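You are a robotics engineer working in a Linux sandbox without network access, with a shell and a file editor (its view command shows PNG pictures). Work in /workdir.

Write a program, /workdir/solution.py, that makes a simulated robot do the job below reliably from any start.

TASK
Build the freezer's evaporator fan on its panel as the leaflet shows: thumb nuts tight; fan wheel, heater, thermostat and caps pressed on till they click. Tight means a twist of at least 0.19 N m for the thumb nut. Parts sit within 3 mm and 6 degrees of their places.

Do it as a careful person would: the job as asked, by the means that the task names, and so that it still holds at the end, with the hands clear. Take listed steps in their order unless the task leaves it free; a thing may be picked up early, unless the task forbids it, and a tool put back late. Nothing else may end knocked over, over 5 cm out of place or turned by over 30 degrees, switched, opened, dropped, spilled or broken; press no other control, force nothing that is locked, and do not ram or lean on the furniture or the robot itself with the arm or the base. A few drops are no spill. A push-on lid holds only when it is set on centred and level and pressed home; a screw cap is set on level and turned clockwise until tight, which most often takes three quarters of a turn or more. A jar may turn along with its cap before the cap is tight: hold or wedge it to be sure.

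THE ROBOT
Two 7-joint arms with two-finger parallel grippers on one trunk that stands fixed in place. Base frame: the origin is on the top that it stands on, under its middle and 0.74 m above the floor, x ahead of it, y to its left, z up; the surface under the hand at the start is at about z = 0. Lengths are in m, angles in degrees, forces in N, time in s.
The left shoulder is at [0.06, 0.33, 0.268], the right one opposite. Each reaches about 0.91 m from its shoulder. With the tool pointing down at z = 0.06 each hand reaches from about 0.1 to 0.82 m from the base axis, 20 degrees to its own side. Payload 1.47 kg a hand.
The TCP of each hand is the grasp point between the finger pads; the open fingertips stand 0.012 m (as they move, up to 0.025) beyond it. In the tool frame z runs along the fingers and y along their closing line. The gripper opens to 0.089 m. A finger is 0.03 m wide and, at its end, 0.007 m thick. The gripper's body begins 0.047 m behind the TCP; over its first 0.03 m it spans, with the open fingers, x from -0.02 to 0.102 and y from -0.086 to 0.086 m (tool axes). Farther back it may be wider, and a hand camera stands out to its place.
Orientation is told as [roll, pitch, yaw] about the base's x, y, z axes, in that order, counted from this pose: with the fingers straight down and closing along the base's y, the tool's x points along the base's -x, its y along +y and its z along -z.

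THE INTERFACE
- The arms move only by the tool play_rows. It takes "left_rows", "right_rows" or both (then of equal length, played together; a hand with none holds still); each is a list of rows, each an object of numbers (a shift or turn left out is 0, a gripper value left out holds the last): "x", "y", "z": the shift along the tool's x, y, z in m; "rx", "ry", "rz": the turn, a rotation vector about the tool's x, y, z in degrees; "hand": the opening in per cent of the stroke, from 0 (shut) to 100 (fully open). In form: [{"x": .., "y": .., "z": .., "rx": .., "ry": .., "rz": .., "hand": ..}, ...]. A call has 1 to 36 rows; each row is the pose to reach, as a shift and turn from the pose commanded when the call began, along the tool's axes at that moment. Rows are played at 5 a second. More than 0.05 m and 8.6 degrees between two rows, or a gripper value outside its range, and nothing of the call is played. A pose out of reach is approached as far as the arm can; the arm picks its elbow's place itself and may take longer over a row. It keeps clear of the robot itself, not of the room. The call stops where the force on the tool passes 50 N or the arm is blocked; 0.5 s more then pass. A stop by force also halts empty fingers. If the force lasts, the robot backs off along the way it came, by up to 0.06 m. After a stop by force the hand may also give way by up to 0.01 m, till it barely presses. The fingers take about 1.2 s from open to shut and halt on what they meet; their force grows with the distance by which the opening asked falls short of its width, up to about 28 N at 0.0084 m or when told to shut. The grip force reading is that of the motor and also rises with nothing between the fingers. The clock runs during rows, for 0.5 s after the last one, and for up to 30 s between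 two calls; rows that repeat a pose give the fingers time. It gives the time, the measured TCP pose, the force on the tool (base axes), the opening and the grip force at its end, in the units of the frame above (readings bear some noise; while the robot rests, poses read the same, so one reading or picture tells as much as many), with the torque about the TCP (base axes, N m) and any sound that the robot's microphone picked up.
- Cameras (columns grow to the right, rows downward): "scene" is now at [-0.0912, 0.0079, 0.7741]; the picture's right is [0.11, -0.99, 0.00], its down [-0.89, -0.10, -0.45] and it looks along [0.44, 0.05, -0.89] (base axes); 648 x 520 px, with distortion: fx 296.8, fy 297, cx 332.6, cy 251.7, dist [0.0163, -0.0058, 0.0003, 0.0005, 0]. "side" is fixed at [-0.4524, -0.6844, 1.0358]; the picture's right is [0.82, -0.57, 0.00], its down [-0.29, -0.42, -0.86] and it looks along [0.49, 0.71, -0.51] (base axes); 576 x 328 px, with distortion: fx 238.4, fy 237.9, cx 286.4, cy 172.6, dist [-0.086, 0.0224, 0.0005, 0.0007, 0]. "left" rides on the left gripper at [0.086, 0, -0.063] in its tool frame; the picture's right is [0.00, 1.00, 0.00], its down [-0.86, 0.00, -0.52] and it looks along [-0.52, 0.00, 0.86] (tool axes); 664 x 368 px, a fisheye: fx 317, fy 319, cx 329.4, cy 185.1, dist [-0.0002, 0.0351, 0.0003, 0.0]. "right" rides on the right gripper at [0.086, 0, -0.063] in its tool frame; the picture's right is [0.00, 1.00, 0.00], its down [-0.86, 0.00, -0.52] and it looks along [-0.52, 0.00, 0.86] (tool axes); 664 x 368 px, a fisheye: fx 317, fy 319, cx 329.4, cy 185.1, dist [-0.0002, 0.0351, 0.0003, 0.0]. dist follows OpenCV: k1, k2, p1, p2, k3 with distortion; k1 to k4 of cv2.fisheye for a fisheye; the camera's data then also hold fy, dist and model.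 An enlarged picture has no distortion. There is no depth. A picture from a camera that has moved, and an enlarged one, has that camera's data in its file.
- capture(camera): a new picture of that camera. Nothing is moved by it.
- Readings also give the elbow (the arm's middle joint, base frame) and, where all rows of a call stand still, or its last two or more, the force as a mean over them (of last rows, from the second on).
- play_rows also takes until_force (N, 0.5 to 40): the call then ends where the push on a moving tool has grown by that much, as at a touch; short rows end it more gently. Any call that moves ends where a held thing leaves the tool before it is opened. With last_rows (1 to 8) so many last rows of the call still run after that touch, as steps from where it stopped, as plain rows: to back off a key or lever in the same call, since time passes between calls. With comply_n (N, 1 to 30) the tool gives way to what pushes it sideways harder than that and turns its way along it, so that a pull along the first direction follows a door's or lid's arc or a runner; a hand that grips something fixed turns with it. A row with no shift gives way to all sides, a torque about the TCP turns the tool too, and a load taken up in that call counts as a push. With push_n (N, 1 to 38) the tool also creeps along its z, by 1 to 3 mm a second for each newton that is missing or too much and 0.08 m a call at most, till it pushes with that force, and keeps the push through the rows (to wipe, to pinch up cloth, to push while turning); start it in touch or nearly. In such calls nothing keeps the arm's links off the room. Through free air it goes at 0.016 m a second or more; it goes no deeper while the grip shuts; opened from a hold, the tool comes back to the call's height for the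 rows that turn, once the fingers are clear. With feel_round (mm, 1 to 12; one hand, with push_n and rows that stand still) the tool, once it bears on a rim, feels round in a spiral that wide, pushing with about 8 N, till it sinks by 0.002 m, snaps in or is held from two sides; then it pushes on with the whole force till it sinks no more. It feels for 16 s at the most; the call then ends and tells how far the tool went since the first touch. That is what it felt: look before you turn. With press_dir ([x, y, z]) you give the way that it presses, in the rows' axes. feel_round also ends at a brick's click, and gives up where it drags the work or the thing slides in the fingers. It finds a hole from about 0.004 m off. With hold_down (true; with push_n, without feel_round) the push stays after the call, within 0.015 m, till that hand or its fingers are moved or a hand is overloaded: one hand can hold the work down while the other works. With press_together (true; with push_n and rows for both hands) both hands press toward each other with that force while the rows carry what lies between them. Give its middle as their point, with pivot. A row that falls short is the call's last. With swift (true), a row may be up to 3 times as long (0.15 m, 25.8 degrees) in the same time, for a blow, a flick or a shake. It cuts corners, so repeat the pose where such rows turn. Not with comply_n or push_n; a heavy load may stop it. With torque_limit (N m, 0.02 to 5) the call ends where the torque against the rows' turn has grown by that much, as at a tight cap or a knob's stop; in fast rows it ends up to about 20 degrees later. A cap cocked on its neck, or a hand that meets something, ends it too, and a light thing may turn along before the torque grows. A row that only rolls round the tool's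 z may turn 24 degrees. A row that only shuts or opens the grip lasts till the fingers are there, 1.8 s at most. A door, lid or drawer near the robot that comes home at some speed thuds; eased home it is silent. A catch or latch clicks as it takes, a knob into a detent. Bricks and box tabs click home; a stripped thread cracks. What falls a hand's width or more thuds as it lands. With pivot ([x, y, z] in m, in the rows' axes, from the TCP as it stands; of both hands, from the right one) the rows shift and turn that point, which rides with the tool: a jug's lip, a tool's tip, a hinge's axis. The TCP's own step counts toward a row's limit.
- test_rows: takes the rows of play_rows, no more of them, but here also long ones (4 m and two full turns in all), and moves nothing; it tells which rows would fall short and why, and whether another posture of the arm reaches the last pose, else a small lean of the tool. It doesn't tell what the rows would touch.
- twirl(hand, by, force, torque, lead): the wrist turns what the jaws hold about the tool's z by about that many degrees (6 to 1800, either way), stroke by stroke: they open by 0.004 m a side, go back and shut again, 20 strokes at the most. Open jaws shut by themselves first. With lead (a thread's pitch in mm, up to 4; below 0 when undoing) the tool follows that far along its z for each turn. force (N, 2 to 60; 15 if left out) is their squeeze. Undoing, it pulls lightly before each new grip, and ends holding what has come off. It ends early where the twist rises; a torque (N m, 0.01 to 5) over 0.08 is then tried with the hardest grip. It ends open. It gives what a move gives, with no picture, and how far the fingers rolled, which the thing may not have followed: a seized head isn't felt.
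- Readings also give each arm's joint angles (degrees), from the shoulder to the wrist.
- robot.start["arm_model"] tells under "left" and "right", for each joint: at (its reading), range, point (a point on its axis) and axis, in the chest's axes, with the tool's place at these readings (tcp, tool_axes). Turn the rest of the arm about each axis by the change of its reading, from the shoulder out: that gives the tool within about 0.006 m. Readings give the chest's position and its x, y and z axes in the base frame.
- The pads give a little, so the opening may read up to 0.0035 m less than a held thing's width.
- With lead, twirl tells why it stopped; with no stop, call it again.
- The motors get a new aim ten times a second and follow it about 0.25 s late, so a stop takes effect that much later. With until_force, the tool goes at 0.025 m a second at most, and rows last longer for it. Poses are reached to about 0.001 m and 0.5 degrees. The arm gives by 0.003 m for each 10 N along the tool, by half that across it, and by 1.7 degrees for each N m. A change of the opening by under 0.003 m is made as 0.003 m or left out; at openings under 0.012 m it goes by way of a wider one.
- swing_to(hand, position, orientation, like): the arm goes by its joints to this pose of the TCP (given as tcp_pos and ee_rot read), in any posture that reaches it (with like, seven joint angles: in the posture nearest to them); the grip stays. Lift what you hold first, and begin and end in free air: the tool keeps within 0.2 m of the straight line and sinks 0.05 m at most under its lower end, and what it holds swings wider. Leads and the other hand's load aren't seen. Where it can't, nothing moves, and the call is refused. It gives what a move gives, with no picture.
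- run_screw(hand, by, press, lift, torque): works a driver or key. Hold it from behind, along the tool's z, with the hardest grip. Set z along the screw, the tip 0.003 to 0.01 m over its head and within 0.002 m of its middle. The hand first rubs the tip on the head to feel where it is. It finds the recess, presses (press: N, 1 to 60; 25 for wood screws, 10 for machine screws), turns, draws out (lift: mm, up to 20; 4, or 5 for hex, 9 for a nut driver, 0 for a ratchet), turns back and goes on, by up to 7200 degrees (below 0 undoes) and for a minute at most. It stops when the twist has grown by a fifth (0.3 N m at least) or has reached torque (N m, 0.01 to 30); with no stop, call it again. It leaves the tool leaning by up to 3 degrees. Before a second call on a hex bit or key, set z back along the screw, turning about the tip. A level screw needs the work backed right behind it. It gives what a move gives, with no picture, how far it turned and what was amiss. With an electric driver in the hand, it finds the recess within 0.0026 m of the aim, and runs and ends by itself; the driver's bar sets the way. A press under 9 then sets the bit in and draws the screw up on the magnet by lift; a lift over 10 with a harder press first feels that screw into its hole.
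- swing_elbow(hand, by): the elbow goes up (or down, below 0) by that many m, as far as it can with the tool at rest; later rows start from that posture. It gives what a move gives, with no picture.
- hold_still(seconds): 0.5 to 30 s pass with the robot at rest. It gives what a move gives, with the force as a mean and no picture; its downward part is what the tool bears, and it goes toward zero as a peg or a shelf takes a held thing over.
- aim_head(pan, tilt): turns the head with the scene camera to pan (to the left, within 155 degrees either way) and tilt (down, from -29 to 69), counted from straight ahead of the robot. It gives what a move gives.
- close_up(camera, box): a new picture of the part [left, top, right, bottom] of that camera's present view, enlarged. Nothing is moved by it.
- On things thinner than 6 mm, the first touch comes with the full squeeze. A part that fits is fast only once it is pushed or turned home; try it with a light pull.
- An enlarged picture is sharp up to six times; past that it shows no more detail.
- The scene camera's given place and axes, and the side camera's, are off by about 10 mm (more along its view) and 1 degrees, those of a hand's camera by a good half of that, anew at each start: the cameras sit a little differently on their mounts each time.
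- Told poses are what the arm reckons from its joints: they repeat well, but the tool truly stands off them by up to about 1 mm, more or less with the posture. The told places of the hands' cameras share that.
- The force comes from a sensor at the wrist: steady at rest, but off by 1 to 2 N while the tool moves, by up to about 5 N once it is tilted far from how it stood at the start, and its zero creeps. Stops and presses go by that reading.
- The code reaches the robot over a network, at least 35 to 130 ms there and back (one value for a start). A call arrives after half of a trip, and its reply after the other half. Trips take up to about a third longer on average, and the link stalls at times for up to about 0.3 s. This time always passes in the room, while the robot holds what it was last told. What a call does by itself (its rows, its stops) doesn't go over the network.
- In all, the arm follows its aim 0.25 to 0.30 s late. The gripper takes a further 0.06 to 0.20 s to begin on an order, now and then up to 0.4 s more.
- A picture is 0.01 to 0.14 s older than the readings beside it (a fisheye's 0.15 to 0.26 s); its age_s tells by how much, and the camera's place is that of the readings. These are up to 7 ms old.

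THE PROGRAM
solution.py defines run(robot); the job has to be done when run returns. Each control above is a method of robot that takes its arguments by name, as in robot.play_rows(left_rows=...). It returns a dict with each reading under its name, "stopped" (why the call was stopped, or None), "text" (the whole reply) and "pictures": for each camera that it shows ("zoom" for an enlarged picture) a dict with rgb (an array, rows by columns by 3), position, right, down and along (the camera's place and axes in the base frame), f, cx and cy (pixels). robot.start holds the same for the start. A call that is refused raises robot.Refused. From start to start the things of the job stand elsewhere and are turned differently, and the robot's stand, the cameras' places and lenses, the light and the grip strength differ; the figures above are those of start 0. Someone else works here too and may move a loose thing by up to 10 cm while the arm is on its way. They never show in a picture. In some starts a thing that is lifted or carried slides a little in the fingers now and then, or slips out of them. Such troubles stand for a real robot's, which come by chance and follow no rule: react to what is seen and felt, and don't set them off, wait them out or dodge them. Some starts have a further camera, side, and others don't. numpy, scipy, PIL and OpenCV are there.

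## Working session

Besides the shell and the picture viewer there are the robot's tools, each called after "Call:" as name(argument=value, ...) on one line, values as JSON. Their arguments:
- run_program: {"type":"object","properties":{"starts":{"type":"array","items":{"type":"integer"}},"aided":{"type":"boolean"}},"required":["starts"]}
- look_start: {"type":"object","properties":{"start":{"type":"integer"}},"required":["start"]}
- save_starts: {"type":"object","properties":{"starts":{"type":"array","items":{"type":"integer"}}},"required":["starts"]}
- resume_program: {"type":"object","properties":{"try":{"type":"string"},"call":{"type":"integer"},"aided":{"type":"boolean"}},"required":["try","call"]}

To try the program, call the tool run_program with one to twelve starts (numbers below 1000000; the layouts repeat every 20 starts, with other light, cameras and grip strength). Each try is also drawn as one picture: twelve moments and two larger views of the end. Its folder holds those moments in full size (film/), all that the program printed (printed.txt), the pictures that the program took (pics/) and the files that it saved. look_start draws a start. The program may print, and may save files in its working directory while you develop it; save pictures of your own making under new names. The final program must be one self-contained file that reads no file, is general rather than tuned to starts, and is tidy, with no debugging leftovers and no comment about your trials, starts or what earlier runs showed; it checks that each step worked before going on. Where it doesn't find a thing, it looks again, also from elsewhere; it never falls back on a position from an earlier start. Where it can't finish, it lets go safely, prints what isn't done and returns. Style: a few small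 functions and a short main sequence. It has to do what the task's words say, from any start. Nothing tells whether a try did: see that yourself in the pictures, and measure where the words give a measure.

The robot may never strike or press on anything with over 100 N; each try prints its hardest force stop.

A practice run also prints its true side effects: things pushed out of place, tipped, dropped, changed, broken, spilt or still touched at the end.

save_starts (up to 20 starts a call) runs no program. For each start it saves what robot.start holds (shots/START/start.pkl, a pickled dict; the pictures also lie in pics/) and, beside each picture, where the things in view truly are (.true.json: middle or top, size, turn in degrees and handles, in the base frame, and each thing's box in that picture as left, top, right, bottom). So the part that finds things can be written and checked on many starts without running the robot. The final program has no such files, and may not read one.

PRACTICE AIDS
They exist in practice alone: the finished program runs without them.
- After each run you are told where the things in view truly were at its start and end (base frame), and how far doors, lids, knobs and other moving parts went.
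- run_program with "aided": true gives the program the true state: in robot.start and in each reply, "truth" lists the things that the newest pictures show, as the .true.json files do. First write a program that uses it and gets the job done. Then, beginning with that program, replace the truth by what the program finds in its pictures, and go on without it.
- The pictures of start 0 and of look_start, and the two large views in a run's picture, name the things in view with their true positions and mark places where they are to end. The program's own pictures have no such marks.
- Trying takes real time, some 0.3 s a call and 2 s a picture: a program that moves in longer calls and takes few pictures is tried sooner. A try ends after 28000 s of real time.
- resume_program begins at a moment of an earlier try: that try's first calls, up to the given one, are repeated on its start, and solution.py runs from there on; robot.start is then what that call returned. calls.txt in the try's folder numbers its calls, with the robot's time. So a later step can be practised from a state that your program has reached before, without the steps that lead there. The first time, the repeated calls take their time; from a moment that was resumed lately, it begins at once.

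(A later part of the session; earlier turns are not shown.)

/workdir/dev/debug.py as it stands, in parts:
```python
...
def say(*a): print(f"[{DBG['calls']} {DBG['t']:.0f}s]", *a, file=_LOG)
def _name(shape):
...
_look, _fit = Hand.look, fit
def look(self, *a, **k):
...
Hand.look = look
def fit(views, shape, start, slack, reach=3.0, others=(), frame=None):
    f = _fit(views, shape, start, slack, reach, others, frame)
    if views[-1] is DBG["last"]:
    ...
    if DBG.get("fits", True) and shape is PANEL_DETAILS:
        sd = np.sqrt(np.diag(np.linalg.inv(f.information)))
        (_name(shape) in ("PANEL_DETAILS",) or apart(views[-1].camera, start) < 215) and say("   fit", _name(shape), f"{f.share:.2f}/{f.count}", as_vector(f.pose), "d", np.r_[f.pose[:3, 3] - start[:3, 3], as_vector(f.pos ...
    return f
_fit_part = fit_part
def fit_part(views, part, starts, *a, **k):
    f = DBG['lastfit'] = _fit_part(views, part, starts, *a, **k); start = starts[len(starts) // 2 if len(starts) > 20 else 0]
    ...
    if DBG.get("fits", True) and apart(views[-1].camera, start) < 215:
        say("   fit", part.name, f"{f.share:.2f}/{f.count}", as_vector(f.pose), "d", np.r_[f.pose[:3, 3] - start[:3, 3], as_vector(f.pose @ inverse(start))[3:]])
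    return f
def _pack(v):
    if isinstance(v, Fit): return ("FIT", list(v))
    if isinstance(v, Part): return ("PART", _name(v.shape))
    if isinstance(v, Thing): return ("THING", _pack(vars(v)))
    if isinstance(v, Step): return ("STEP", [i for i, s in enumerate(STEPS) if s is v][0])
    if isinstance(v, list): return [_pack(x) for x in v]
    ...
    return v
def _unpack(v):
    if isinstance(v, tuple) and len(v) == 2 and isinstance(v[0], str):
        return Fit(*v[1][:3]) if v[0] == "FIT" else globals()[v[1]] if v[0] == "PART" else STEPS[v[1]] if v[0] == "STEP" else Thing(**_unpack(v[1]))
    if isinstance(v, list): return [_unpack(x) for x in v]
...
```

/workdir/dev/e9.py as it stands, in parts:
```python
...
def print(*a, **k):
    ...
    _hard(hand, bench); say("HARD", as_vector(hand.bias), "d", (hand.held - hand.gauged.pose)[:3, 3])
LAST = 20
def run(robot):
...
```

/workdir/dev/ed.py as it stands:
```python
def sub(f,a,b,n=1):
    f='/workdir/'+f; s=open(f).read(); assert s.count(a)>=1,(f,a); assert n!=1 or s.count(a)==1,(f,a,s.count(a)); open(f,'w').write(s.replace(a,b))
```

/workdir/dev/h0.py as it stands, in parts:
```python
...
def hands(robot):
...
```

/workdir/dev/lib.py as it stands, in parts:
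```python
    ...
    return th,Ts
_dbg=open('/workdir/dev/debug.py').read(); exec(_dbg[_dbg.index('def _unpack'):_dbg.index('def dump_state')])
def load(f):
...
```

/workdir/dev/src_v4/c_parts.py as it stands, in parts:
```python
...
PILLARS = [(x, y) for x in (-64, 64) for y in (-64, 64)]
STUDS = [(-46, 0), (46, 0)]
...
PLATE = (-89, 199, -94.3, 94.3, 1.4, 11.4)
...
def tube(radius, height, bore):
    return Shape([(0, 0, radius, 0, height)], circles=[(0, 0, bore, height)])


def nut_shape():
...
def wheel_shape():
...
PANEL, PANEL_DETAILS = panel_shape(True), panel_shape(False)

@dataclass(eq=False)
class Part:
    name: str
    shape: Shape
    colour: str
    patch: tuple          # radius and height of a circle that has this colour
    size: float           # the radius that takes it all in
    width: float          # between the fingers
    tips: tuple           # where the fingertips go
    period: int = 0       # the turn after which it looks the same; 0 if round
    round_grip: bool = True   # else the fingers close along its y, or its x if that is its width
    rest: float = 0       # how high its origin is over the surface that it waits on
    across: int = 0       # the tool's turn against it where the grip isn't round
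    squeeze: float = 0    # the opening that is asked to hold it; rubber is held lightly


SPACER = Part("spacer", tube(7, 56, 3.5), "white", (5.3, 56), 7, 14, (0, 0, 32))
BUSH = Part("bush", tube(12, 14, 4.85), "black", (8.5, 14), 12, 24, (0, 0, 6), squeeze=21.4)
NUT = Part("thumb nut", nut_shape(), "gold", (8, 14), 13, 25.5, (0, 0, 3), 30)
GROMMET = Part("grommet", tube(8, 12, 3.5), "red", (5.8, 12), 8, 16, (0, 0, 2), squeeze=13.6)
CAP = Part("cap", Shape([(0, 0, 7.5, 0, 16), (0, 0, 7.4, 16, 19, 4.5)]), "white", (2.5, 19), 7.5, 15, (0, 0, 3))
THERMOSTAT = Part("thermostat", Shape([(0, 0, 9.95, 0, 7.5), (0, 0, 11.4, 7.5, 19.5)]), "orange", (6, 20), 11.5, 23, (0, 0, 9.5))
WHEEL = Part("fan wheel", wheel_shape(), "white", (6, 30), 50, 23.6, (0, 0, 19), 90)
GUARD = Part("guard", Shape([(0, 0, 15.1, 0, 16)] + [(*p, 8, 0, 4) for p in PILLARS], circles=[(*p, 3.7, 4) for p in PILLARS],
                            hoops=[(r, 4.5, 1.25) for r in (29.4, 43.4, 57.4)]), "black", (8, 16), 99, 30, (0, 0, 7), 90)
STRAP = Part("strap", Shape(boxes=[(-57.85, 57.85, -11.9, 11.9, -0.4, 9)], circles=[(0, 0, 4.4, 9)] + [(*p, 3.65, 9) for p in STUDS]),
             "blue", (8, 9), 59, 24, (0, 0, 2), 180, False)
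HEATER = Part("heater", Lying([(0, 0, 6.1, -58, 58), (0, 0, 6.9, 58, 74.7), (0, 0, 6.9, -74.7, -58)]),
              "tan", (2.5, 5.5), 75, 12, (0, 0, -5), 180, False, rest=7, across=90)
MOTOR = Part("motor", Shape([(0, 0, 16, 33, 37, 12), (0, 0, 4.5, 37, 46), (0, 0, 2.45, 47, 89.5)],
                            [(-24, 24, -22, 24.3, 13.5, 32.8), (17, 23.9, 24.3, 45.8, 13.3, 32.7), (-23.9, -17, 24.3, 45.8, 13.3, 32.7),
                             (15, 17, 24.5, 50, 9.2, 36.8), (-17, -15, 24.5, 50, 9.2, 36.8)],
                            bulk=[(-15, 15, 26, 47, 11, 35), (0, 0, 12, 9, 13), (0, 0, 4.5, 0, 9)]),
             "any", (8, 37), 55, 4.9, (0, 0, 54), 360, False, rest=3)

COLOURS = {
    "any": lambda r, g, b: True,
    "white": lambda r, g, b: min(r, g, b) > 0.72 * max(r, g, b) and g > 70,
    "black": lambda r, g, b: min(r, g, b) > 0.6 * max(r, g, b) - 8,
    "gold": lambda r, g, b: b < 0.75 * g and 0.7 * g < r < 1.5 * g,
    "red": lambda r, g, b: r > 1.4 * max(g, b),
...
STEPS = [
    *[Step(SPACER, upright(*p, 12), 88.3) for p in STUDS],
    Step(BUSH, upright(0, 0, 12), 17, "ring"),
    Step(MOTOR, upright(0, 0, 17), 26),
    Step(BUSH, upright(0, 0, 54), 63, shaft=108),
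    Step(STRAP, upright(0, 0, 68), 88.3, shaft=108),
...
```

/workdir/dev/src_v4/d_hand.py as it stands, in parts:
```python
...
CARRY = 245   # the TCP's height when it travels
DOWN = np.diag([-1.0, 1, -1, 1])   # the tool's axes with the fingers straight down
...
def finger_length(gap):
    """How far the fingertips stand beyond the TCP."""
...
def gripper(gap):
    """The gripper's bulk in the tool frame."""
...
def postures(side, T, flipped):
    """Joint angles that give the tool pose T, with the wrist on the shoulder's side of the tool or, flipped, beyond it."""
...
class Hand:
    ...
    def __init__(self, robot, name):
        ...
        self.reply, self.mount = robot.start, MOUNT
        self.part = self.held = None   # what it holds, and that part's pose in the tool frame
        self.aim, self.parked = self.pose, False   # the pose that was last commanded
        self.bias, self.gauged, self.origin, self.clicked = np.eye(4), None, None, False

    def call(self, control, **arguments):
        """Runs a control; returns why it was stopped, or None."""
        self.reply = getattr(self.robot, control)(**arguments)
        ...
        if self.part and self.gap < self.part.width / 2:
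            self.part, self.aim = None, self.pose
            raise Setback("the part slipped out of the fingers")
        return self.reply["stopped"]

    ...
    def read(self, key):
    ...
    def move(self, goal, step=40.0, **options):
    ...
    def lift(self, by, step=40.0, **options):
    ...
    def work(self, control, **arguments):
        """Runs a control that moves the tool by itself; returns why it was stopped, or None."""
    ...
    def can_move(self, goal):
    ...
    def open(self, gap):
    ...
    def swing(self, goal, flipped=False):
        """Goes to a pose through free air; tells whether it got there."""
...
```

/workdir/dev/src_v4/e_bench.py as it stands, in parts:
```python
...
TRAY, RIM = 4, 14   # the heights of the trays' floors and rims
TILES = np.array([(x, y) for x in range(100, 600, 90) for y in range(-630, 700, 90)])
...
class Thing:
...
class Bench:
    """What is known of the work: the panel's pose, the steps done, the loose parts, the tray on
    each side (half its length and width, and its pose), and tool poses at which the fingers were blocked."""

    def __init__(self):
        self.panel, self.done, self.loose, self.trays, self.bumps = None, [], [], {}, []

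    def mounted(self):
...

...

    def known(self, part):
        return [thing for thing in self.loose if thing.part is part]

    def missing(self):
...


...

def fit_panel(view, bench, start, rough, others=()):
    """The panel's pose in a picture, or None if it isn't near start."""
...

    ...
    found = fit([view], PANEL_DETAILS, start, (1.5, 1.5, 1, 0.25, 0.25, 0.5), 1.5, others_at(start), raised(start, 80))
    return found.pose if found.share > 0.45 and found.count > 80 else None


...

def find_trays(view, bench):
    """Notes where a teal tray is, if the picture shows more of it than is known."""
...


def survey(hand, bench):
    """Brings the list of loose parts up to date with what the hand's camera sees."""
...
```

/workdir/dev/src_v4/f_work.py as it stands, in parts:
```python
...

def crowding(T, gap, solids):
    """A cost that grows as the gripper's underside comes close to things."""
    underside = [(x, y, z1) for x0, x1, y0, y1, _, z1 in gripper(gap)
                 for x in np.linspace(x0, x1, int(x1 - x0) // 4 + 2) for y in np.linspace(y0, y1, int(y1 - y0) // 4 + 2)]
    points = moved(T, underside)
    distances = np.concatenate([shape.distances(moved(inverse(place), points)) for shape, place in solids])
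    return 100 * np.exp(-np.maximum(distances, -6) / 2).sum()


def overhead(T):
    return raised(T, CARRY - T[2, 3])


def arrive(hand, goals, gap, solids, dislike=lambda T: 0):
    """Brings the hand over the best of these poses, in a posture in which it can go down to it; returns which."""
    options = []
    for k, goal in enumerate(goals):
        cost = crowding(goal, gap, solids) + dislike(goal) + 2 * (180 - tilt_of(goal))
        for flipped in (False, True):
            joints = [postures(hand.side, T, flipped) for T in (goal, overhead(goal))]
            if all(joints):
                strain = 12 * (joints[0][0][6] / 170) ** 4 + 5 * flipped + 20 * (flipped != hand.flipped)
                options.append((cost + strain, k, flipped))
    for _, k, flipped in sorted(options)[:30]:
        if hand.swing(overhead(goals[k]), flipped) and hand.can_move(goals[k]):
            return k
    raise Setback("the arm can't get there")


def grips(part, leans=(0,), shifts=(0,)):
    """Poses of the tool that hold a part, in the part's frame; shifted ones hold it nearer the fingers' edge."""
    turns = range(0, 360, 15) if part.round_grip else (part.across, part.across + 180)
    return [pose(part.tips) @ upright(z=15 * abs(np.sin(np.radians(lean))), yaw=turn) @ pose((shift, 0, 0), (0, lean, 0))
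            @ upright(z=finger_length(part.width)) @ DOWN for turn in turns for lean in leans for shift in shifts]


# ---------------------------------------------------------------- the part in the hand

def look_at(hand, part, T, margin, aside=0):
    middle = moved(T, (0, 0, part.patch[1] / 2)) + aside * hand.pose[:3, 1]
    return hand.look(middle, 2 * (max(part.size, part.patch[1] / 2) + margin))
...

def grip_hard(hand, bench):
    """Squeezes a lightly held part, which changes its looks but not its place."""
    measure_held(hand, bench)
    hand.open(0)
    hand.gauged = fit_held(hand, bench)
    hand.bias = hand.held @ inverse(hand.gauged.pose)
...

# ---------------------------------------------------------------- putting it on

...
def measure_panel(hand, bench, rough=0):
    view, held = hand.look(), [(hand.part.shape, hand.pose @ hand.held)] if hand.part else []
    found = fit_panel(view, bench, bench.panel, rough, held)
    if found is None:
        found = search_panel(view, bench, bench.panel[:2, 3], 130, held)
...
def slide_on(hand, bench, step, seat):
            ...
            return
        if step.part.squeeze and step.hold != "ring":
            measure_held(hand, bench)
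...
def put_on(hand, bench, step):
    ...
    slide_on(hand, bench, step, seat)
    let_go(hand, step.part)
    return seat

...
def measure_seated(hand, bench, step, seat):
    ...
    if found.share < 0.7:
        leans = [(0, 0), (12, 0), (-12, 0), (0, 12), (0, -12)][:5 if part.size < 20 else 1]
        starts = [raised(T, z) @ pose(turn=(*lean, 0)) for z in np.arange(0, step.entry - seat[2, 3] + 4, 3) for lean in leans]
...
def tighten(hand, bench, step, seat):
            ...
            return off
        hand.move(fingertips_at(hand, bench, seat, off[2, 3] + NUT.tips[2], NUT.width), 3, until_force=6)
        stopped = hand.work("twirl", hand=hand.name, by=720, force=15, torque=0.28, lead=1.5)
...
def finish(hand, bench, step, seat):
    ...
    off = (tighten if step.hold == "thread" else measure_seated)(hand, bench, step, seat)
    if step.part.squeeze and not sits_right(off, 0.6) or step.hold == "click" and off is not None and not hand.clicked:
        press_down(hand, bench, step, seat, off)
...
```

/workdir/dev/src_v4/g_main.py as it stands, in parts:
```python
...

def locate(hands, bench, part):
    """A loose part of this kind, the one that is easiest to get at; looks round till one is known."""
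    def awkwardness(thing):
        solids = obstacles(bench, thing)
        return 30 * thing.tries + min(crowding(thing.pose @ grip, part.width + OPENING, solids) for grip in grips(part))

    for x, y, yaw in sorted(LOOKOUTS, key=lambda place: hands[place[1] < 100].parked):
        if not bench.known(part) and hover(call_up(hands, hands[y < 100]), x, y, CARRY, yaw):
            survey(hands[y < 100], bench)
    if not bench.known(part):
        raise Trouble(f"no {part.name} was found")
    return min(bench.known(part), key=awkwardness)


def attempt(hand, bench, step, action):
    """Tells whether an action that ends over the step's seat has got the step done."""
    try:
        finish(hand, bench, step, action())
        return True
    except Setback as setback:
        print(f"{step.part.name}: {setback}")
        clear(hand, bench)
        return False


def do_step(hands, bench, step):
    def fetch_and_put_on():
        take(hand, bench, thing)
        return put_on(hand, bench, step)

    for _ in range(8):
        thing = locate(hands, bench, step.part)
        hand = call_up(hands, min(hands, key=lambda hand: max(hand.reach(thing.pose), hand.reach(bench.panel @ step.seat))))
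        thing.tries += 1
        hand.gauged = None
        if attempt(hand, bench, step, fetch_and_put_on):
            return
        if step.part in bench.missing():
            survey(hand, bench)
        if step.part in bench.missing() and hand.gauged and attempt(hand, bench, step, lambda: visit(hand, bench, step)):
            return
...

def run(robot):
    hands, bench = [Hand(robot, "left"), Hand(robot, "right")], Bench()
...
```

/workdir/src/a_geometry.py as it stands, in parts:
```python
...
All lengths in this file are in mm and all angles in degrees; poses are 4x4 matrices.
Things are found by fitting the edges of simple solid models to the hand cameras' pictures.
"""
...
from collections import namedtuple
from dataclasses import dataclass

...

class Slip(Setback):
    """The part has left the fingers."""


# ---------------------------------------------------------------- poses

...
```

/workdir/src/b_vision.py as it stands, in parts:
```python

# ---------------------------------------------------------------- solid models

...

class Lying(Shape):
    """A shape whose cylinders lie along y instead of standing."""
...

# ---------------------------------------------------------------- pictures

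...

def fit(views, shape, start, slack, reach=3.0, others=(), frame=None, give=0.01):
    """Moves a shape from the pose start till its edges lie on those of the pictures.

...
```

View /workdir/viz/a.png

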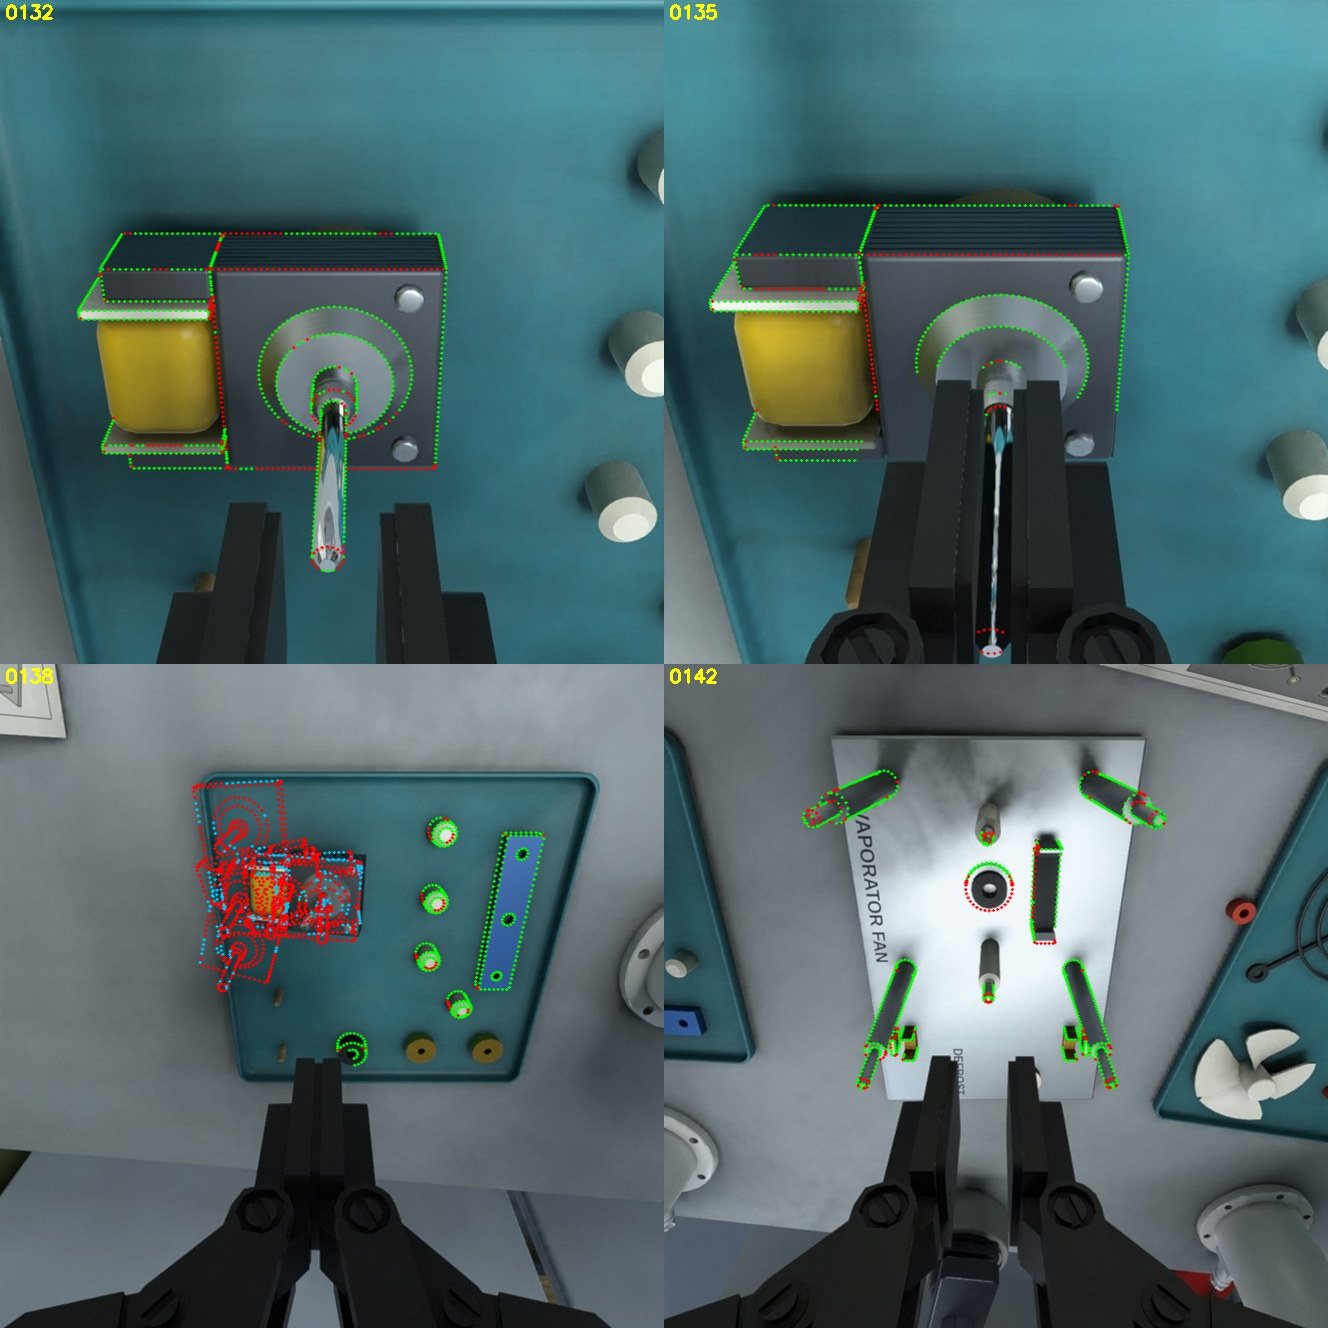

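```bash
cd /workdir; cat > /tmp/e1.py <<'EOF'
exec(open('dev/ed.py').read())
A,B,C,D,E,F,G=[f'src/{n}.py' for n in 'a_geometry b_vision c_parts d_hand e_bench f_work g_main'.split()]
sub(A,"from dataclasses import dataclass","from dataclasses import dataclass, replace")
s=open(A).read(); s=s[:s.index("# ---------------------------------------------------------------- solid models")] if "solid models" in s else s; open(A,'w').write(s)
s=open(B).read()
i,j=s.index("class Lying(Shape)"),s.index("# ---------------------------------------------------------------- pictures")
s=s[:i]+'''class Turned:
    """A shape as it is when put in the pose T."""

    def __init__(self, shape, T):
        self.shape, self.T, self.back = shape, T, inverse(T)

    def edges(self, eye, step):
        points, directions = self.shape.edges(moved(self.back, eye), step)
        return moved(self.T, points), directions @ self.T[:3, :3].T

    def hides(self, points, eye, grow):
        return self.shape.hides(moved(self.back, points), moved(self.back, eye), grow)

    def distances(self, points):
        return self.shape.distances(moved(self.back, points))


'''+s[j:]
open(B,'w').write(s)

sub(C,"circles=[(0, 0, bore, height)])","circles=[(0, 0, bore, 0), (0, 0, bore, height)])")
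s=open(C).read()
i,j=s.index("@dataclass(eq=False)\nclass Part"),s.index("COLOURS = {")
s=s[:i]+'''@dataclass(eq=False)
class Part:
    name: str
    shape: Shape
    colour: str
    patch: tuple          # radius and height of a circle on its top that has this colour
    size: float           # the radius that takes it all in
    width: float          # between the fingers
    tips: float           # the height to which the fingertips go
    period: int = 0       # the turn after which it looks the same; 0 if round
    turns: tuple = tuple(range(0, 360, 15))   # the turns against it with which the tool can hold it
    lean: float = 0       # how the tool leans to take it
    rest: float = 0       # how high its origin is over the surface that it waits on
    rubber: bool = False
    large: bool = False


SPACER = Part("spacer", tube(7, 56, 3.5), "white", (5.3, 56), 7, 14, 32)
BUSH = Part("bush", tube(12, 14, 4.85), "black", (8.5, 14), 12, 24, 6, rubber=True)
NUT = Part("thumb nut", nut_shape(), "gold", (8, 14), 13, 25.5, 3, 30)
GROMMET = Part("grommet", tube(8, 12, 3.5), "red", (5.8, 12), 8, 16, 2, rubber=True)
CAP = Part("cap", Shape([(0, 0, 7.5, 0, 16), (0, 0, 7.4, 16, 19, 4.5)]), "white", (2.5, 19), 7.5, 15, 3)
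THERMOSTAT = Part("thermostat", Shape([(0, 0, 9.95, 0, 7.5), (0, 0, 11.4, 7.5, 19.5)]), "orange", (6, 20), 11.5, 23, 9.5)
WHEEL = Part("fan wheel", wheel_shape(), "white", (6, 30), 50, 23.6, 19, 90, large=True)
GUARD = Part("guard", Shape([(0, 0, 15.1, 0, 16)] + [(*p, 8, 0, 4) for p in PILLARS], circles=[(*p, 3.7, 4) for p in PILLARS],
                            hoops=[(r, 4.5, 1.25) for r in (29.4, 43.4, 57.4)]), "black", (8, 16), 99, 30, 7, 90, large=True)
STRAP = Part("strap", Shape(boxes=[(-57.85, 57.85, -11.9, 11.9, -0.4, 9)], circles=[(0, 0, 4.4, 9)] + [(*p, 3.65, 9) for p in STUDS]),
             "blue", (8, 9), 59, 24, 2, 180, (0, 180), large=True)
HEATER = Part("heater", Turned(Shape([(0, 0, 6.1, -58, 58), (0, 0, 6.9, 58, 74.7), (0, 0, 6.9, -74.7, -58)]), pose(turn=(90, 0, 0))),
              "tan", (2.5, 5.5), 75, 12, -5, 180, (90, 270), rest=7, large=True)
MOTOR = Part("motor", Shape([(0, 0, 16, 33, 37, 12), (0, 0, 4.5, 37, 46), (0, 0, 2.45, 47, 89.5)],
                            [(-24, 24, -22, 24.3, 13.5, 32.8), (17, 23.9, 24.3, 45.8, 13.3, 32.7), (-23.9, -17, 24.3, 45.8, 13.3, 32.7),
                             (15, 17, 24.5, 50, 9.2, 36.8), (-17, -15, 24.5, 50, 9.2, 36.8)],
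                            bulk=[(-15, 15, 26, 47, 11, 35), (0, 0, 12, 9, 13), (0, 0, 4.5, 0, 9)]),
             "any", (8, 37), 55, 4.9, 54, 360, (0, 180), rest=3, large=True)


def toppled(part):
    """What a small part is like on its side, with its foot toward x, and on its head."""
    length, reversible = part.patch[1], part in (SPACER, BUSH, GROMMET)
    on_side = replace(part, shape=Turned(part.shape, pose((length / 2, 0, part.width / 2), (0, -90, 0))),
                      patch=(3, part.width), size=max(length, part.width) / 2, tips=1.2, lean=-30 if part is SPACER else -20,
                      period=180 if reversible else 360, turns=(0, 180) if reversible else (0,))
    on_head = replace(part, shape=Turned(part.shape, pose((0, 0, length), (0, 180, 0))), tips=3, lean=-20)
    return [] if part.large else [on_side] if reversible else [on_side, on_head]


'''+s[j:]
open(C,'w').write(s)

sub(D,"""        self.part = self.held = None   # what it holds, and that part's pose in the tool frame
        self.aim, self.parked = self.pose, False   # the pose that was last commanded
        self.bias, self.gauged, self.origin, self.clicked = np.eye(4), None, None, False
""","""        self.aim, self.parked = self.pose, False   # the pose that was last commanded
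        self.part = self.held = None   # what it holds, and that part's pose in the tool frame
        self.gauged = self.left_at = None   # the part's fit when it was gripped, and its pose when it left the fingers
        self.clicked = False
""")
sub(D,"""            self.part, self.aim = None, self.pose
            raise Setback("the part slipped out of the fingers")""","""            self.part, self.left_at, self.aim = None, self.pose @ self.held, self.pose
            raise Setback("the part slipped out of the fingers")""")
sub(A,'''class Slip(Setback):
    """The part has left the fingers."""


''','')

sub(E,'''    """What is known of the work: the panel's pose, the steps done, the loose parts, the tray on
    each side (half its length and width, and its pose), and tool poses at which the fingers were blocked."""

    def __init__(self):
        self.panel, self.done, self.loose, self.trays, self.bumps = None, [], [], {}, []
''','''    """What is known of the work."""

    def __init__(self):
        self.panel, self.done = None, []   # the panel's pose and the steps that are done
        self.loose, self.taken = [], []   # things that wait, and things as they lay before they were taken
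        self.mistaken = []   # things that weren't there on a closer look
        self.upset = set()   # the names of the parts that may have fallen
        self.trays = {}   # for each side: half the tray's length and width, and its pose
        self.bumps = []   # openings and tool poses at which the fingers were blocked
''')
sub(E,"if thing.part is part]","if thing.part.name == part.name]")
sub(E,"def fit_panel(view, bench, start, rough, others=()):","def fit_panel(view, bench, start, rough, others=(), least=80):")
sub(E,"found.count > 80 else None","found.count > least else None")
s=open(E).read()
i,j=s.index("def fit_part("),s.index("def find_trays(")
s=s[:i]+'''def fit_part(views, part, starts, slack, reach, others, frame=None, give=0.01):
    """The best fit of a part from any of these starts; slack leaves out the turn about its axis."""
    if part is NUT:
        starts = [start @ upright(yaw=turn) for start in starts for turn in (0, 10, 20)]
    turn = 170 / part.size if part.period else 0.01
    return max((fit(views, part.shape, start, (*slack, turn), reach, others, frame, give) for start in starts), key=merit)


def fit_loose(view, bench, thing, least=0.55):
    """The fit of a loose thing near its pose, or None if the picture doesn't show it there."""
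    part, others = thing.part, bench.solids(but=thing)
    found = fit_part([view], part, [thing.pose], (3, 3, 1.5, 0.1, 0.1), 3, others)
    if part.large and part.name in bench.upset:
        leans = [(0, 0), (8, 0), (-8, 0), (0, 8), (0, -8)]
        tilted = fit_part([view], part, [thing.pose @ pose(turn=(*lean, 0)) for lean in leans], (4, 4, 6, 8, 8), 4, others)
        found = tilted if tilted.share > found.share + 0.03 else found
    if found.share > least and found.count > 15 and has_colour(view, part, found.pose):
        return found


def overlaps(part, T, solids):
    points = part.shape.edges(np.array([0, 0, 500.0]), 4)[0]
    points = moved(T, np.vstack([points] + [points * (0.5, 0.5, 0) + (0, 0, z) for z in (2, 4, 8)]))
    return any(shape.distances(moved(inverse(place), points)).min() < -1.2 for shape, place in solids)


'''+s[j:]
i=s.index("def survey(")
s=s[:i]+'''def sightings(view, bench, part, tiles):
    """Where a picture shows a part round these places: pairs of a score and a thing."""
    cell = 3 if part.large else 1.5
    yaws = np.arange(0, part.period or 1, 110 * cell / part.size)
    guesses = [guess for tile in tiles for guess in search(view, part.shape, upright(z=TRAY + part.rest), tile, 46, yaws, cell)]
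    for score, start in sorted(guesses, key=lambda guess: -guess[0])[:12]:
        if part.name in bench.upset and overlaps(part, start, [(PANEL, bench.panel)]):
            sight = start[:3, 3] - view.camera[:3, 3]
            start = pose(sight * (PLATE[5] - TRAY) / sight[2]) @ start
        mistakes = sum(thing.part.name == part.name and apart(thing.pose, start) < 8 for thing in bench.mistaken)
        if score > 0.3 and mistakes < 2 and not overlaps(part, start, bench.solids()):
            found = fit_loose(view, bench, Thing(part, start), 0.65)
            if found and share_in_sight(view, part, found.pose, bench.solids()) > 0.6:
                yield found.share - 0.05 * bool(part.lean), Thing(part, found.pose)


def survey(hand, bench):
    """Brings the list of loose parts up to date with what the hand's camera sees."""
    view, middle = hand.look(), hand.pose[:2, 3]
    find_trays(view, bench)
    for thing in list(bench.loose):
        near = np.hypot(*(thing.pose[:2, 3] - middle)) < 150
        if near and share_in_sight(view, thing.part, thing.pose, bench.solids(but=thing)) > 0.6:
            found = fit_loose(view, bench, thing)
            if found:
                thing.pose = found.pose
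            else:
                bench.loose.remove(thing)
    pixels = view.project(np.c_[TILES, np.zeros(len(TILES))])[0] / view.rgb.shape[1::-1]
    tiles = TILES[(np.abs(pixels - 0.5) < 0.6).all(1) & (np.hypot(*(TILES - middle).T) < 230)]
    for part in sorted(bench.missing(), key=lambda part: -part.size):
        stances = [part] + toppled(part) * (part.name in bench.upset)
        seen = [pair for stance in stances for pair in sightings(view, bench, stance, tiles)]
        for _, thing in sorted(seen, key=lambda pair: -pair[0]):
            if part in bench.missing() and not overlaps(thing.part, thing.pose, bench.solids()):
                bench.loose.append(thing)
'''
open(E,'w').write(s)

s=open(F).read()
i,j=s.index("def crowding("),s.index("# ---------------------------------------------------------------- putting it on")
s=s[:i]+'''def crowding(T, gap, solids):
    """A cost that grows as the gripper's underside, or the back of the wrist, comes close to things."""
    underside = [(x, y, z1) for x0, x1, y0, y1, _, z1 in gripper(gap)
                 for x in np.linspace(x0, x1, int(x1 - x0) // 4 + 2) for y in np.linspace(y0, y1, int(y1 - y0) // 4 + 2)]
    wrist = [(-52 * np.cos(a), 52 * np.sin(a), z) for a in np.radians(range(-90, 91, 15)) for z in range(-90, -330, -12)]
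    points = moved(T, underside + wrist * int(tilt_of(T) < 140))
    distances = np.concatenate([shape.distances(moved(inverse(place), points)) for shape, place in solids])
    return 100 * np.exp(-np.maximum(distances, -6) / 2).sum()


def overhead(T):
    return raised(T, CARRY - T[2, 3])


def arrive(hand, goals, gap, solids, dislike=lambda T: 0):
    """Brings the hand over the best of these poses, in a posture in which it can go down to it; returns which."""
    options = []
    for k, goal in enumerate(goals):
        cost = crowding(goal, gap, solids) + dislike(goal) + 2 * (180 - tilt_of(goal))
        for flipped in (False, True):
            joints = [postures(hand.side, T, flipped) for T in (goal, overhead(goal))]
            if all(joints):
                roll, spin = joints[0][0][[4, 6]]
                strain = 12 * (spin / 170) ** 4 + 15 * abs(np.sin(np.radians(roll))) + 20 * (flipped != hand.flipped)
                options.append((cost + strain, k, flipped))
    for _, k, flipped in sorted(options)[:30]:
        if hand.swing(overhead(goals[k]), flipped) and hand.can_move(goals[k]):
            return k
    raise Setback("the arm can't get there")


def grips(part, leans=None, shifts=(0,)):
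    """Poses of the tool that hold a part, in the part's frame; shifted ones hold it nearer the fingers' edge."""
    return [upright(z=part.tips + 15 * abs(np.sin(np.radians(lean))), yaw=turn) @ pose((shift, 0, 0), (0, lean, 0))
            @ upright(z=finger_length(part.width)) @ DOWN for turn in part.turns for lean in leans or [part.lean] for shift in shifts]


def awkwardness(bench, thing):
    """How hard it is to get the fingers round a thing."""
    solids = obstacles(bench, thing)
    return 30 * thing.tries + min(crowding(thing.pose @ grip, thing.part.width + OPENING, solids) for grip in grips(thing.part))


# ---------------------------------------------------------------- the part in the hand

def look_at(hand, part, T, margin, aside=0):
    middle = moved(T, (0, 0, part.patch[1] / 2)) + aside * hand.pose[:3, 1]
    return hand.look(middle, 2 * (max(part.size, part.patch[1] / 2) + margin))


def fit_held(hand, bench, margin=8, slides=((0, 0, 0),)):
    """The held part's fit, in the tool frame, begun from where these slides (x, z, turn) would have left it."""
    part, tips = hand.part, upright(z=finger_length(hand.part.width) - 5)
    views = [look_at(hand, part, hand.pose @ hand.held, margin, aside) for aside in ((-50, 50) if part.size > 80 else (0,))]
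    starts = [hand.pose @ tips @ pose((x, 0, z), (0, turn, 0)) @ inverse(tips) @ hand.held for x, z, turn in slides]
    reach, give = (2, 12) if part.rubber else (1.5, 0.01)
    found = fit_part(views, part, starts, (2, 0.7, 2, 0.5, 2), reach, bench.solids(), hand.pose @ tips, give)
    return found._replace(pose=inverse(hand.pose) @ found.pose)


def gauge_held(hand, bench):
    """Measures a part that has just been gripped, which may have rolled it; tells whether it was recognised."""
    rolls = [(x, 0, 0) for x in ((0,) if hand.part.large else (0, -2.5, 2.5, -5, 5))]
    hand.gauged = fit_held(hand, bench, 10, rolls)
    hand.held = hand.gauged.pose
    return hand.gauged.share > 0.4


def measure_held(hand, bench):
    """Measures how the part sits between the fingers, unless too much of it is hidden."""
    found = fit_held(hand, bench)
    if found.count < 0.4 * hand.gauged.count:
        return
    if found.share < 0.8 * hand.gauged.share:
        slides = [(x, z, turn) for x in range(-6, 7, 3) for z in range(-9, 10, 3) for turn in (-10, 0, 10)]
        wider = fit_held(hand, bench, 18, slides)
        found = wider if wider.share > found.share + 0.08 else found
    recognised = found.share > 0.55 * hand.gauged.share
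    if recognised:
        hand.held = found.pose
    if not recognised or tilt_of(hand.held) < 155:
        hand.open(0)
        raise Setback("the part has shifted too far in the fingers")


def approach(hand, bench, thing):
    """Brings the open fingers just over a loose thing and measures it; returns the grip."""
    part, gap = thing.part, thing.part.width + OPENING
    cramped = hand.reach(thing.pose) < 150 and part is not NUT
    options = grips(part, shifts=(4,)) if part.lean else grips(part, (0, -12) if cramped else (0,), (0, -5, 5, -10, 10))
    off_centre = lambda T: 0.5 * moved(inverse(T) @ thing.pose, (0, 0, part.tips))[0] ** 2
    grip = options[arrive(hand, [thing.pose @ option for option in options], gap, obstacles(bench, thing), off_centre)]
    planned = crowding(thing.pose @ grip, gap, obstacles(bench, thing))
    survey(hand, bench)
    if thing not in bench.loose or crowding(thing.pose @ grip, gap, obstacles(bench, thing)) > 2 * planned + 20:
        raise Setback("things no longer lie as they did")
    hand.open(gap)
    hand.move(raised(thing.pose @ grip, 40))
    found = fit_loose(look_at(hand, part, thing.pose, 15), bench, thing)
    bench.loose.remove(thing)
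    if not found:
        bench.mistaken.append(thing)
        raise Setback("the part is not where it was")
    thing.pose = found.pose
    return grip


def take(hand, bench, thing):
    """Picks a loose thing up. Rubber is held lightly, so that its hole stays open."""
    part, grip = thing.part, approach(hand, bench, thing)
    if hand.move(thing.pose @ grip, 5, until_force=6) and apart(hand.pose, thing.pose @ grip) > 3 * bool(part.lean):
        bench.bumps.append((part.width + OPENING, hand.pose))
        raise Setback("the fingers did not get to the part")
    hand.open(part.width - 2.5 if part.rubber else 0)
    hand.part, hand.held, hand.clicked = part, inverse(hand.pose) @ thing.pose, False
    bench.taken.append(thing)
    if abs(hand.gap - part.width) > 4 or not gauge_held(hand, bench):
        let_go(hand)
        raise Setback("the fingers missed the part")
    if "force" in (hand.lift(20, 4, until_force=9) or ""):
        let_go(hand)
        raise Setback("the part is held fast")
    withdraw(hand)


def withdraw(hand):
    for _ in range(3):
        if hand.aim[2, 3] < CARRY - 5:
            hand.move(overhead(hand.aim))


def let_go(hand):
    gap, hand.part, hand.left_at = hand.part.width + RELEASE, None, hand.pose @ hand.held
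    hand.open(gap)
    hand.lift(25, 10)


def free_spot(hand, bench):
    """A roomy place in the tray on this hand's side. Spacers and the motor leave their holders behind."""
    def worth(spot):
        room = min(a - abs(spot[0]), b - abs(spot[1]), np.hypot(*(outlines[:, :2] - spot).T).min())
        return min(room, 45) - 0.05 * abs(hand.reach(tray @ upright(*spot)) - 330)

    a, b, tray = bench.trays.get(hand.side > 0, (100, 100, level(bench.taken[-1].pose)))
    things = bench.loose + [thing for thing in bench.taken if thing.part in (SPACER, MOTOR)]
    outlines = np.vstack([moved(inverse(tray) @ thing.pose, thing.part.shape.edges(np.array([0, 0, 500.0]), 5)[0]) for thing in things])
    return tray @ upright(*max(((x, y) for x in np.linspace(-a, a, 31) for y in np.linspace(-b, b, 31)), key=worth), TRAY)


def put_down(hand, bench, lean=0):
    """Sets the held part down, feeling for the floor: a large one where it came from, a small one where there is room."""
    part, goals = hand.part, []
    place = next(thing.pose for thing in bench.taken if thing.part.name == part.name) if part.large else free_spot(hand, bench)
    for turn in range(0, 360, part.period if part.large else 15):
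        tool = upright(yaw=yaw_of(place @ upright(yaw=turn) @ inverse(hand.held) @ DOWN)) @ pose(turn=(0, lean, 0)) @ DOWN
        goals.append(pose(place[:3, 3] - (tool @ hand.held)[:3, 3]) @ tool)
    goal = goals[arrive(hand, goals, part.width + RELEASE, obstacles(bench))]
    hand.move(raised(goal, 45))
    hand.move(raised(goal, -6), 2, until_force=4)
    let_go(hand)
    withdraw(hand)
    hover(hand, *place[:2, 3])
    survey(hand, bench)


def stand_up(hand, bench, thing, part):
    """Gives a toppled part a quarter turn. If it lies where that can't be done, it is moved by its ends instead."""
    if thing.part.period and awkwardness(bench, thing) > 80:
        thing.part = replace(thing.part, width=part.patch[1], turns=(90, 270), tips=2, lean=0)
    take(hand, bench, thing)
    put_down(hand, bench, 60 if thing.part.lean else 0)


'''+s[j:]
open(F,'w').write(s)
sub(F,"found = fit_panel(view, bench, bench.panel, rough, held)\n","found = fit_panel(view, bench, bench.panel, rough, held, 25)\n")
sub(F,"""        grip_hard(hand, bench)
""","""        hand.open(0)
""")
sub(F,"if step.part.squeeze and step.hold != \"ring\":","if step.part.rubber and step.hold != \"ring\":")
sub(F,"    let_go(hand, step.part)\n","    let_go(hand)\n")
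sub(F,"NUT.tips[2]","NUT.tips")
sub(F,"if step.part.squeeze and not sits_right","if step.part.rubber and not sits_right")
sub(F,"[:5 if part.size < 20 else 1]","[:1 if part.large else 5]")

s=open(G).read()
i,j=s.index("def locate("),s.index("def run(")
s=s[:i]+'''def locate(hands, bench, part):
    """The loose part of this kind that is easiest to get at; looks round till one is known."""
    for _ in range(2):
        for x, y, yaw in sorted(LOOKOUTS, key=lambda place: hands[place[1] < 100].parked):
            if not bench.known(part) and hover(call_up(hands, hands[y < 100]), x, y, CARRY, yaw):
                survey(hands[y < 100], bench)
        if bench.known(part):
            return min(bench.known(part), key=lambda thing: awkwardness(bench, thing))
        bench.upset.add(part.name)
    raise Trouble(f"no {part.name} was found")


def clear(hand, bench):
    """Gets the hand up and empty."""
    for _ in range(3):
        try:
            withdraw(hand)
            return hand.part and put_down(hand, bench)
        except Setback:
            pass


def attempt(hand, bench, step, thing):
    """One go at a step: with a loose thing or, without one, at a part that was left near its seat."""
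    hand.left_at = None
    try:
        if not thing:
            finish(hand, bench, step, visit(hand, bench, step))
        elif thing.part is step.part:
            take(hand, bench, thing)
            finish(hand, bench, step, put_on(hand, bench, step))
        else:
            stand_up(hand, bench, thing, step.part)
    except Setback as setback:
        print(f"{step.part.name}: {setback}")
        bench.upset.add(step.part.name)
        clear(hand, bench)
        if step.part in bench.missing():
            survey(hand, bench)


def do_step(hands, bench, step):
    for go in range(1, 13):
        thing, seat = locate(hands, bench, step.part), bench.panel @ step.seat
        nearer, farther = sorted(hands, key=lambda hand: max(hand.reach(thing.pose), hand.reach(seat) * (thing.part is step.part)))
        hand = call_up(hands, nearer if go % 4 else farther)
        thing.tries += 1
        attempt(hand, bench, step, thing)
        if step.part in bench.missing() and hand.left_at is not None and apart(level(hand.left_at), level(seat)) < 30:
            attempt(hand, bench, step, None)
        if len(bench.done) > STEPS.index(step):
            return
        if hand.part:
            break
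    raise Trouble(f"the {step.part.name} could not be put on")


'''+s[j:]
open(G,'w').write(s)
EOF
python3 /tmp/e1.py; head -30 src/b_vision.py | head -8; tail -5 src/a_geometry.py
```

```text
# ---------------------------------------------------------------- solid models

class Shape:
    """Upright cylinders (x, y, r, z0, z1; with a top radius after them, cones) and boxes
    (x0, x1, y0, y1, z0, z1), with further edges that are circles (x, y, r, z), lines (from, to) or
    wire hoops (r, z, wire radius). Bulk is cylinders and boxes that only hide and obstruct."""
    return np.linalg.norm(A[:3, 3] - B[:3, 3])


def unit(v):
    return v / np.maximum(np.linalg.norm(v, axis=-1, keepdims=True), 1e-9)Traceback (most recent call last):
  File "/tmp/e1.py", line 4, in <module>
    s=open(A).read(); s=s[:s.index("# ---------------------------------------------------------------- solid models")] if "solid models" in s else s; open(A,'w').write(s)
                           ~~~~~~~^^^^^^^^^^^^^^^^^^^^^^^^^^^^^^^^^^^^^^^^^^^^^^^^^^^^^^^^^^^^^^^^^^^^^^^^^^^^^^^^^^^
ValueError: substring not found
```

```bash
cd /workdir; sed -i '3,4d' /tmp/e1.py; python3 /tmp/e1.py && cat > /tmp/e2.py <<'EOF'
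exec(open('dev/ed.py').read())
G='src/g_main.py'; F='src/f_work.py'
sub(G,"""def do_step(hands, bench, step):
    for go""","""def do_step(hands, bench, step):
    count = len(bench.done)
    for go""")
sub(G,"if len(bench.done) > STEPS.index(step):","if len(bench.done) > count:")
sub(F,"""    place = next(thing.pose for thing in bench.taken if thing.part.name == part.name) if part.large else free_spot(hand, bench)
""","""    place = next(thing.pose for thing in bench.taken if thing.part.name == part.name)
    if not part.large or hand.reach(place) > 600:
        place = free_spot(hand, bench)
""")
D='dev/debug.py'
sub(D,"def fit(views, shape, start, slack, reach=3.0, others=(), frame=None):\n    f = _fit(views, shape, start, slack, reach, others, frame)","def fit(views, shape, start, slack, reach=3.0, others=(), frame=None, give=0.01):\n    f = _fit(views, shape, start, slack, reach, others, frame, give)")
sub(D,"        sd = np.sqrt(np.diag(np.linalg.inv(f.information)))\n","")
sub(D,"""    if isinstance(v, Part): return ("PART", _name(v.shape))""","""    if isinstance(v, Part):
        if _name(v.shape) != "?": return ("PART", _name(v.shape))
        return ("VARIANT", (_name(v.shape.shape), int(v.shape.T[2, 2] < -.5), dict(width=v.width, turns=v.turns, tips=v.tips, lean=v.lean)))""")
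sub(D,"""def _unpack(v):
""","""def _unpack(v):
    if isinstance(v, tuple) and len(v) == 2 and isinstance(v[0], str) and v[0] == "VARIANT": return replace(toppled(globals()[v[1][0]])[v[1][1]], **v[1][2])
""")
sub(D,"""say("   fit", part.name,""","""say("   fit", part.name + "~" * (_name(part.shape) == "?"),""")
s=open('dev/e9.py').read()
i,j=s.index("def fit_loose("),s.index("LAST = 20")
s=s[:i]+'''_sightings = sightings
def sightings(view, bench, part, tiles):
    seen = list(_sightings(view, bench, part, tiles))
    if seen: say("SEEN", part.name, "lean", part.lean, "period", part.period, *[f"{s:.2f}@{np.round(t.pose[:3, 3])}" for s, t in seen[:6]])
    return seen
'''+s[j:]
open('dev/e9.py','w').write(s)
EOF
python3 /tmp/e2.py; sh dev/mk.sh dev/e9.py; python3 -c "import solution"; cat > /tmp/t1.py <<'EOF'
exec(open('dev/lib.py').read())
import time
class H:
    def __init__(s,v): s.v=v; s.pose=v.tool
    def look(s): return s.v
for f,name in [('029_start27/v0138','motor'),('029_start27/v0149','motor'),('029_start22/v0520','grommet'),('029_start19/v0232','thumb nut')]:
    import glob
    fs=sorted(glob.glob('runs/'+f[:-1]+'*.pkl')); print(fs)
    v=load('runs/'+f+'.pkl') if os.path.exists('runs/'+f+'.pkl') else load(fs[0]); b=v.bench; b.upset.add(name); n=set(map(id,b.loose)); t=time.time()
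    print([p.name for p in b.missing()])
    survey(H(v),b); print(f,time.time()-t,[(t.part.name,t.part.lean,as_vector(t.pose),tilt_of(t.pose)) for t in b.loose if id(t) not in n])
EOF
python3 /tmp/t1.py
```

```text
['runs/029_start27/v0132.pkl', 'runs/029_start27/v0135.pkl', 'runs/029_start27/v0138.pkl']
['motor']
029_start27/v0138 7.199086666107178 [('motor', 0, array([356.16, 305.48,  11.42,  -3.5 ,   5.78, -86.46]), np.float64(6.127702084526276))]
['runs/029_start27/v0142.pkl', 'runs/029_start27/v0145.pkl', 'runs/029_start27/v0146.pkl', 'runs/029_start27/v0149.pkl']
['motor']
029_start27/v0149 7.350268602371216 []
['runs/029_start22/v0522.pkl', 'runs/029_start22/v0525.pkl', 'runs/029_start22/v0526.pkl']
['grommet']
029_start22/v0520 0.8491389751434326 []
['runs/029_start19/v0232.pkl', 'runs/029_start19/v0235.pkl', 'runs/029_start19/v0238.pkl']
['thumb nut', 'fan wheel', 'grommet']
029_start19/v0232 4.339290380477905 [('thumb nut', 0, array([295.56, 550.52,   3.57,  -0.  ,   0.  ,  32.44]), np.float64(0.0004664980451897389))]
```

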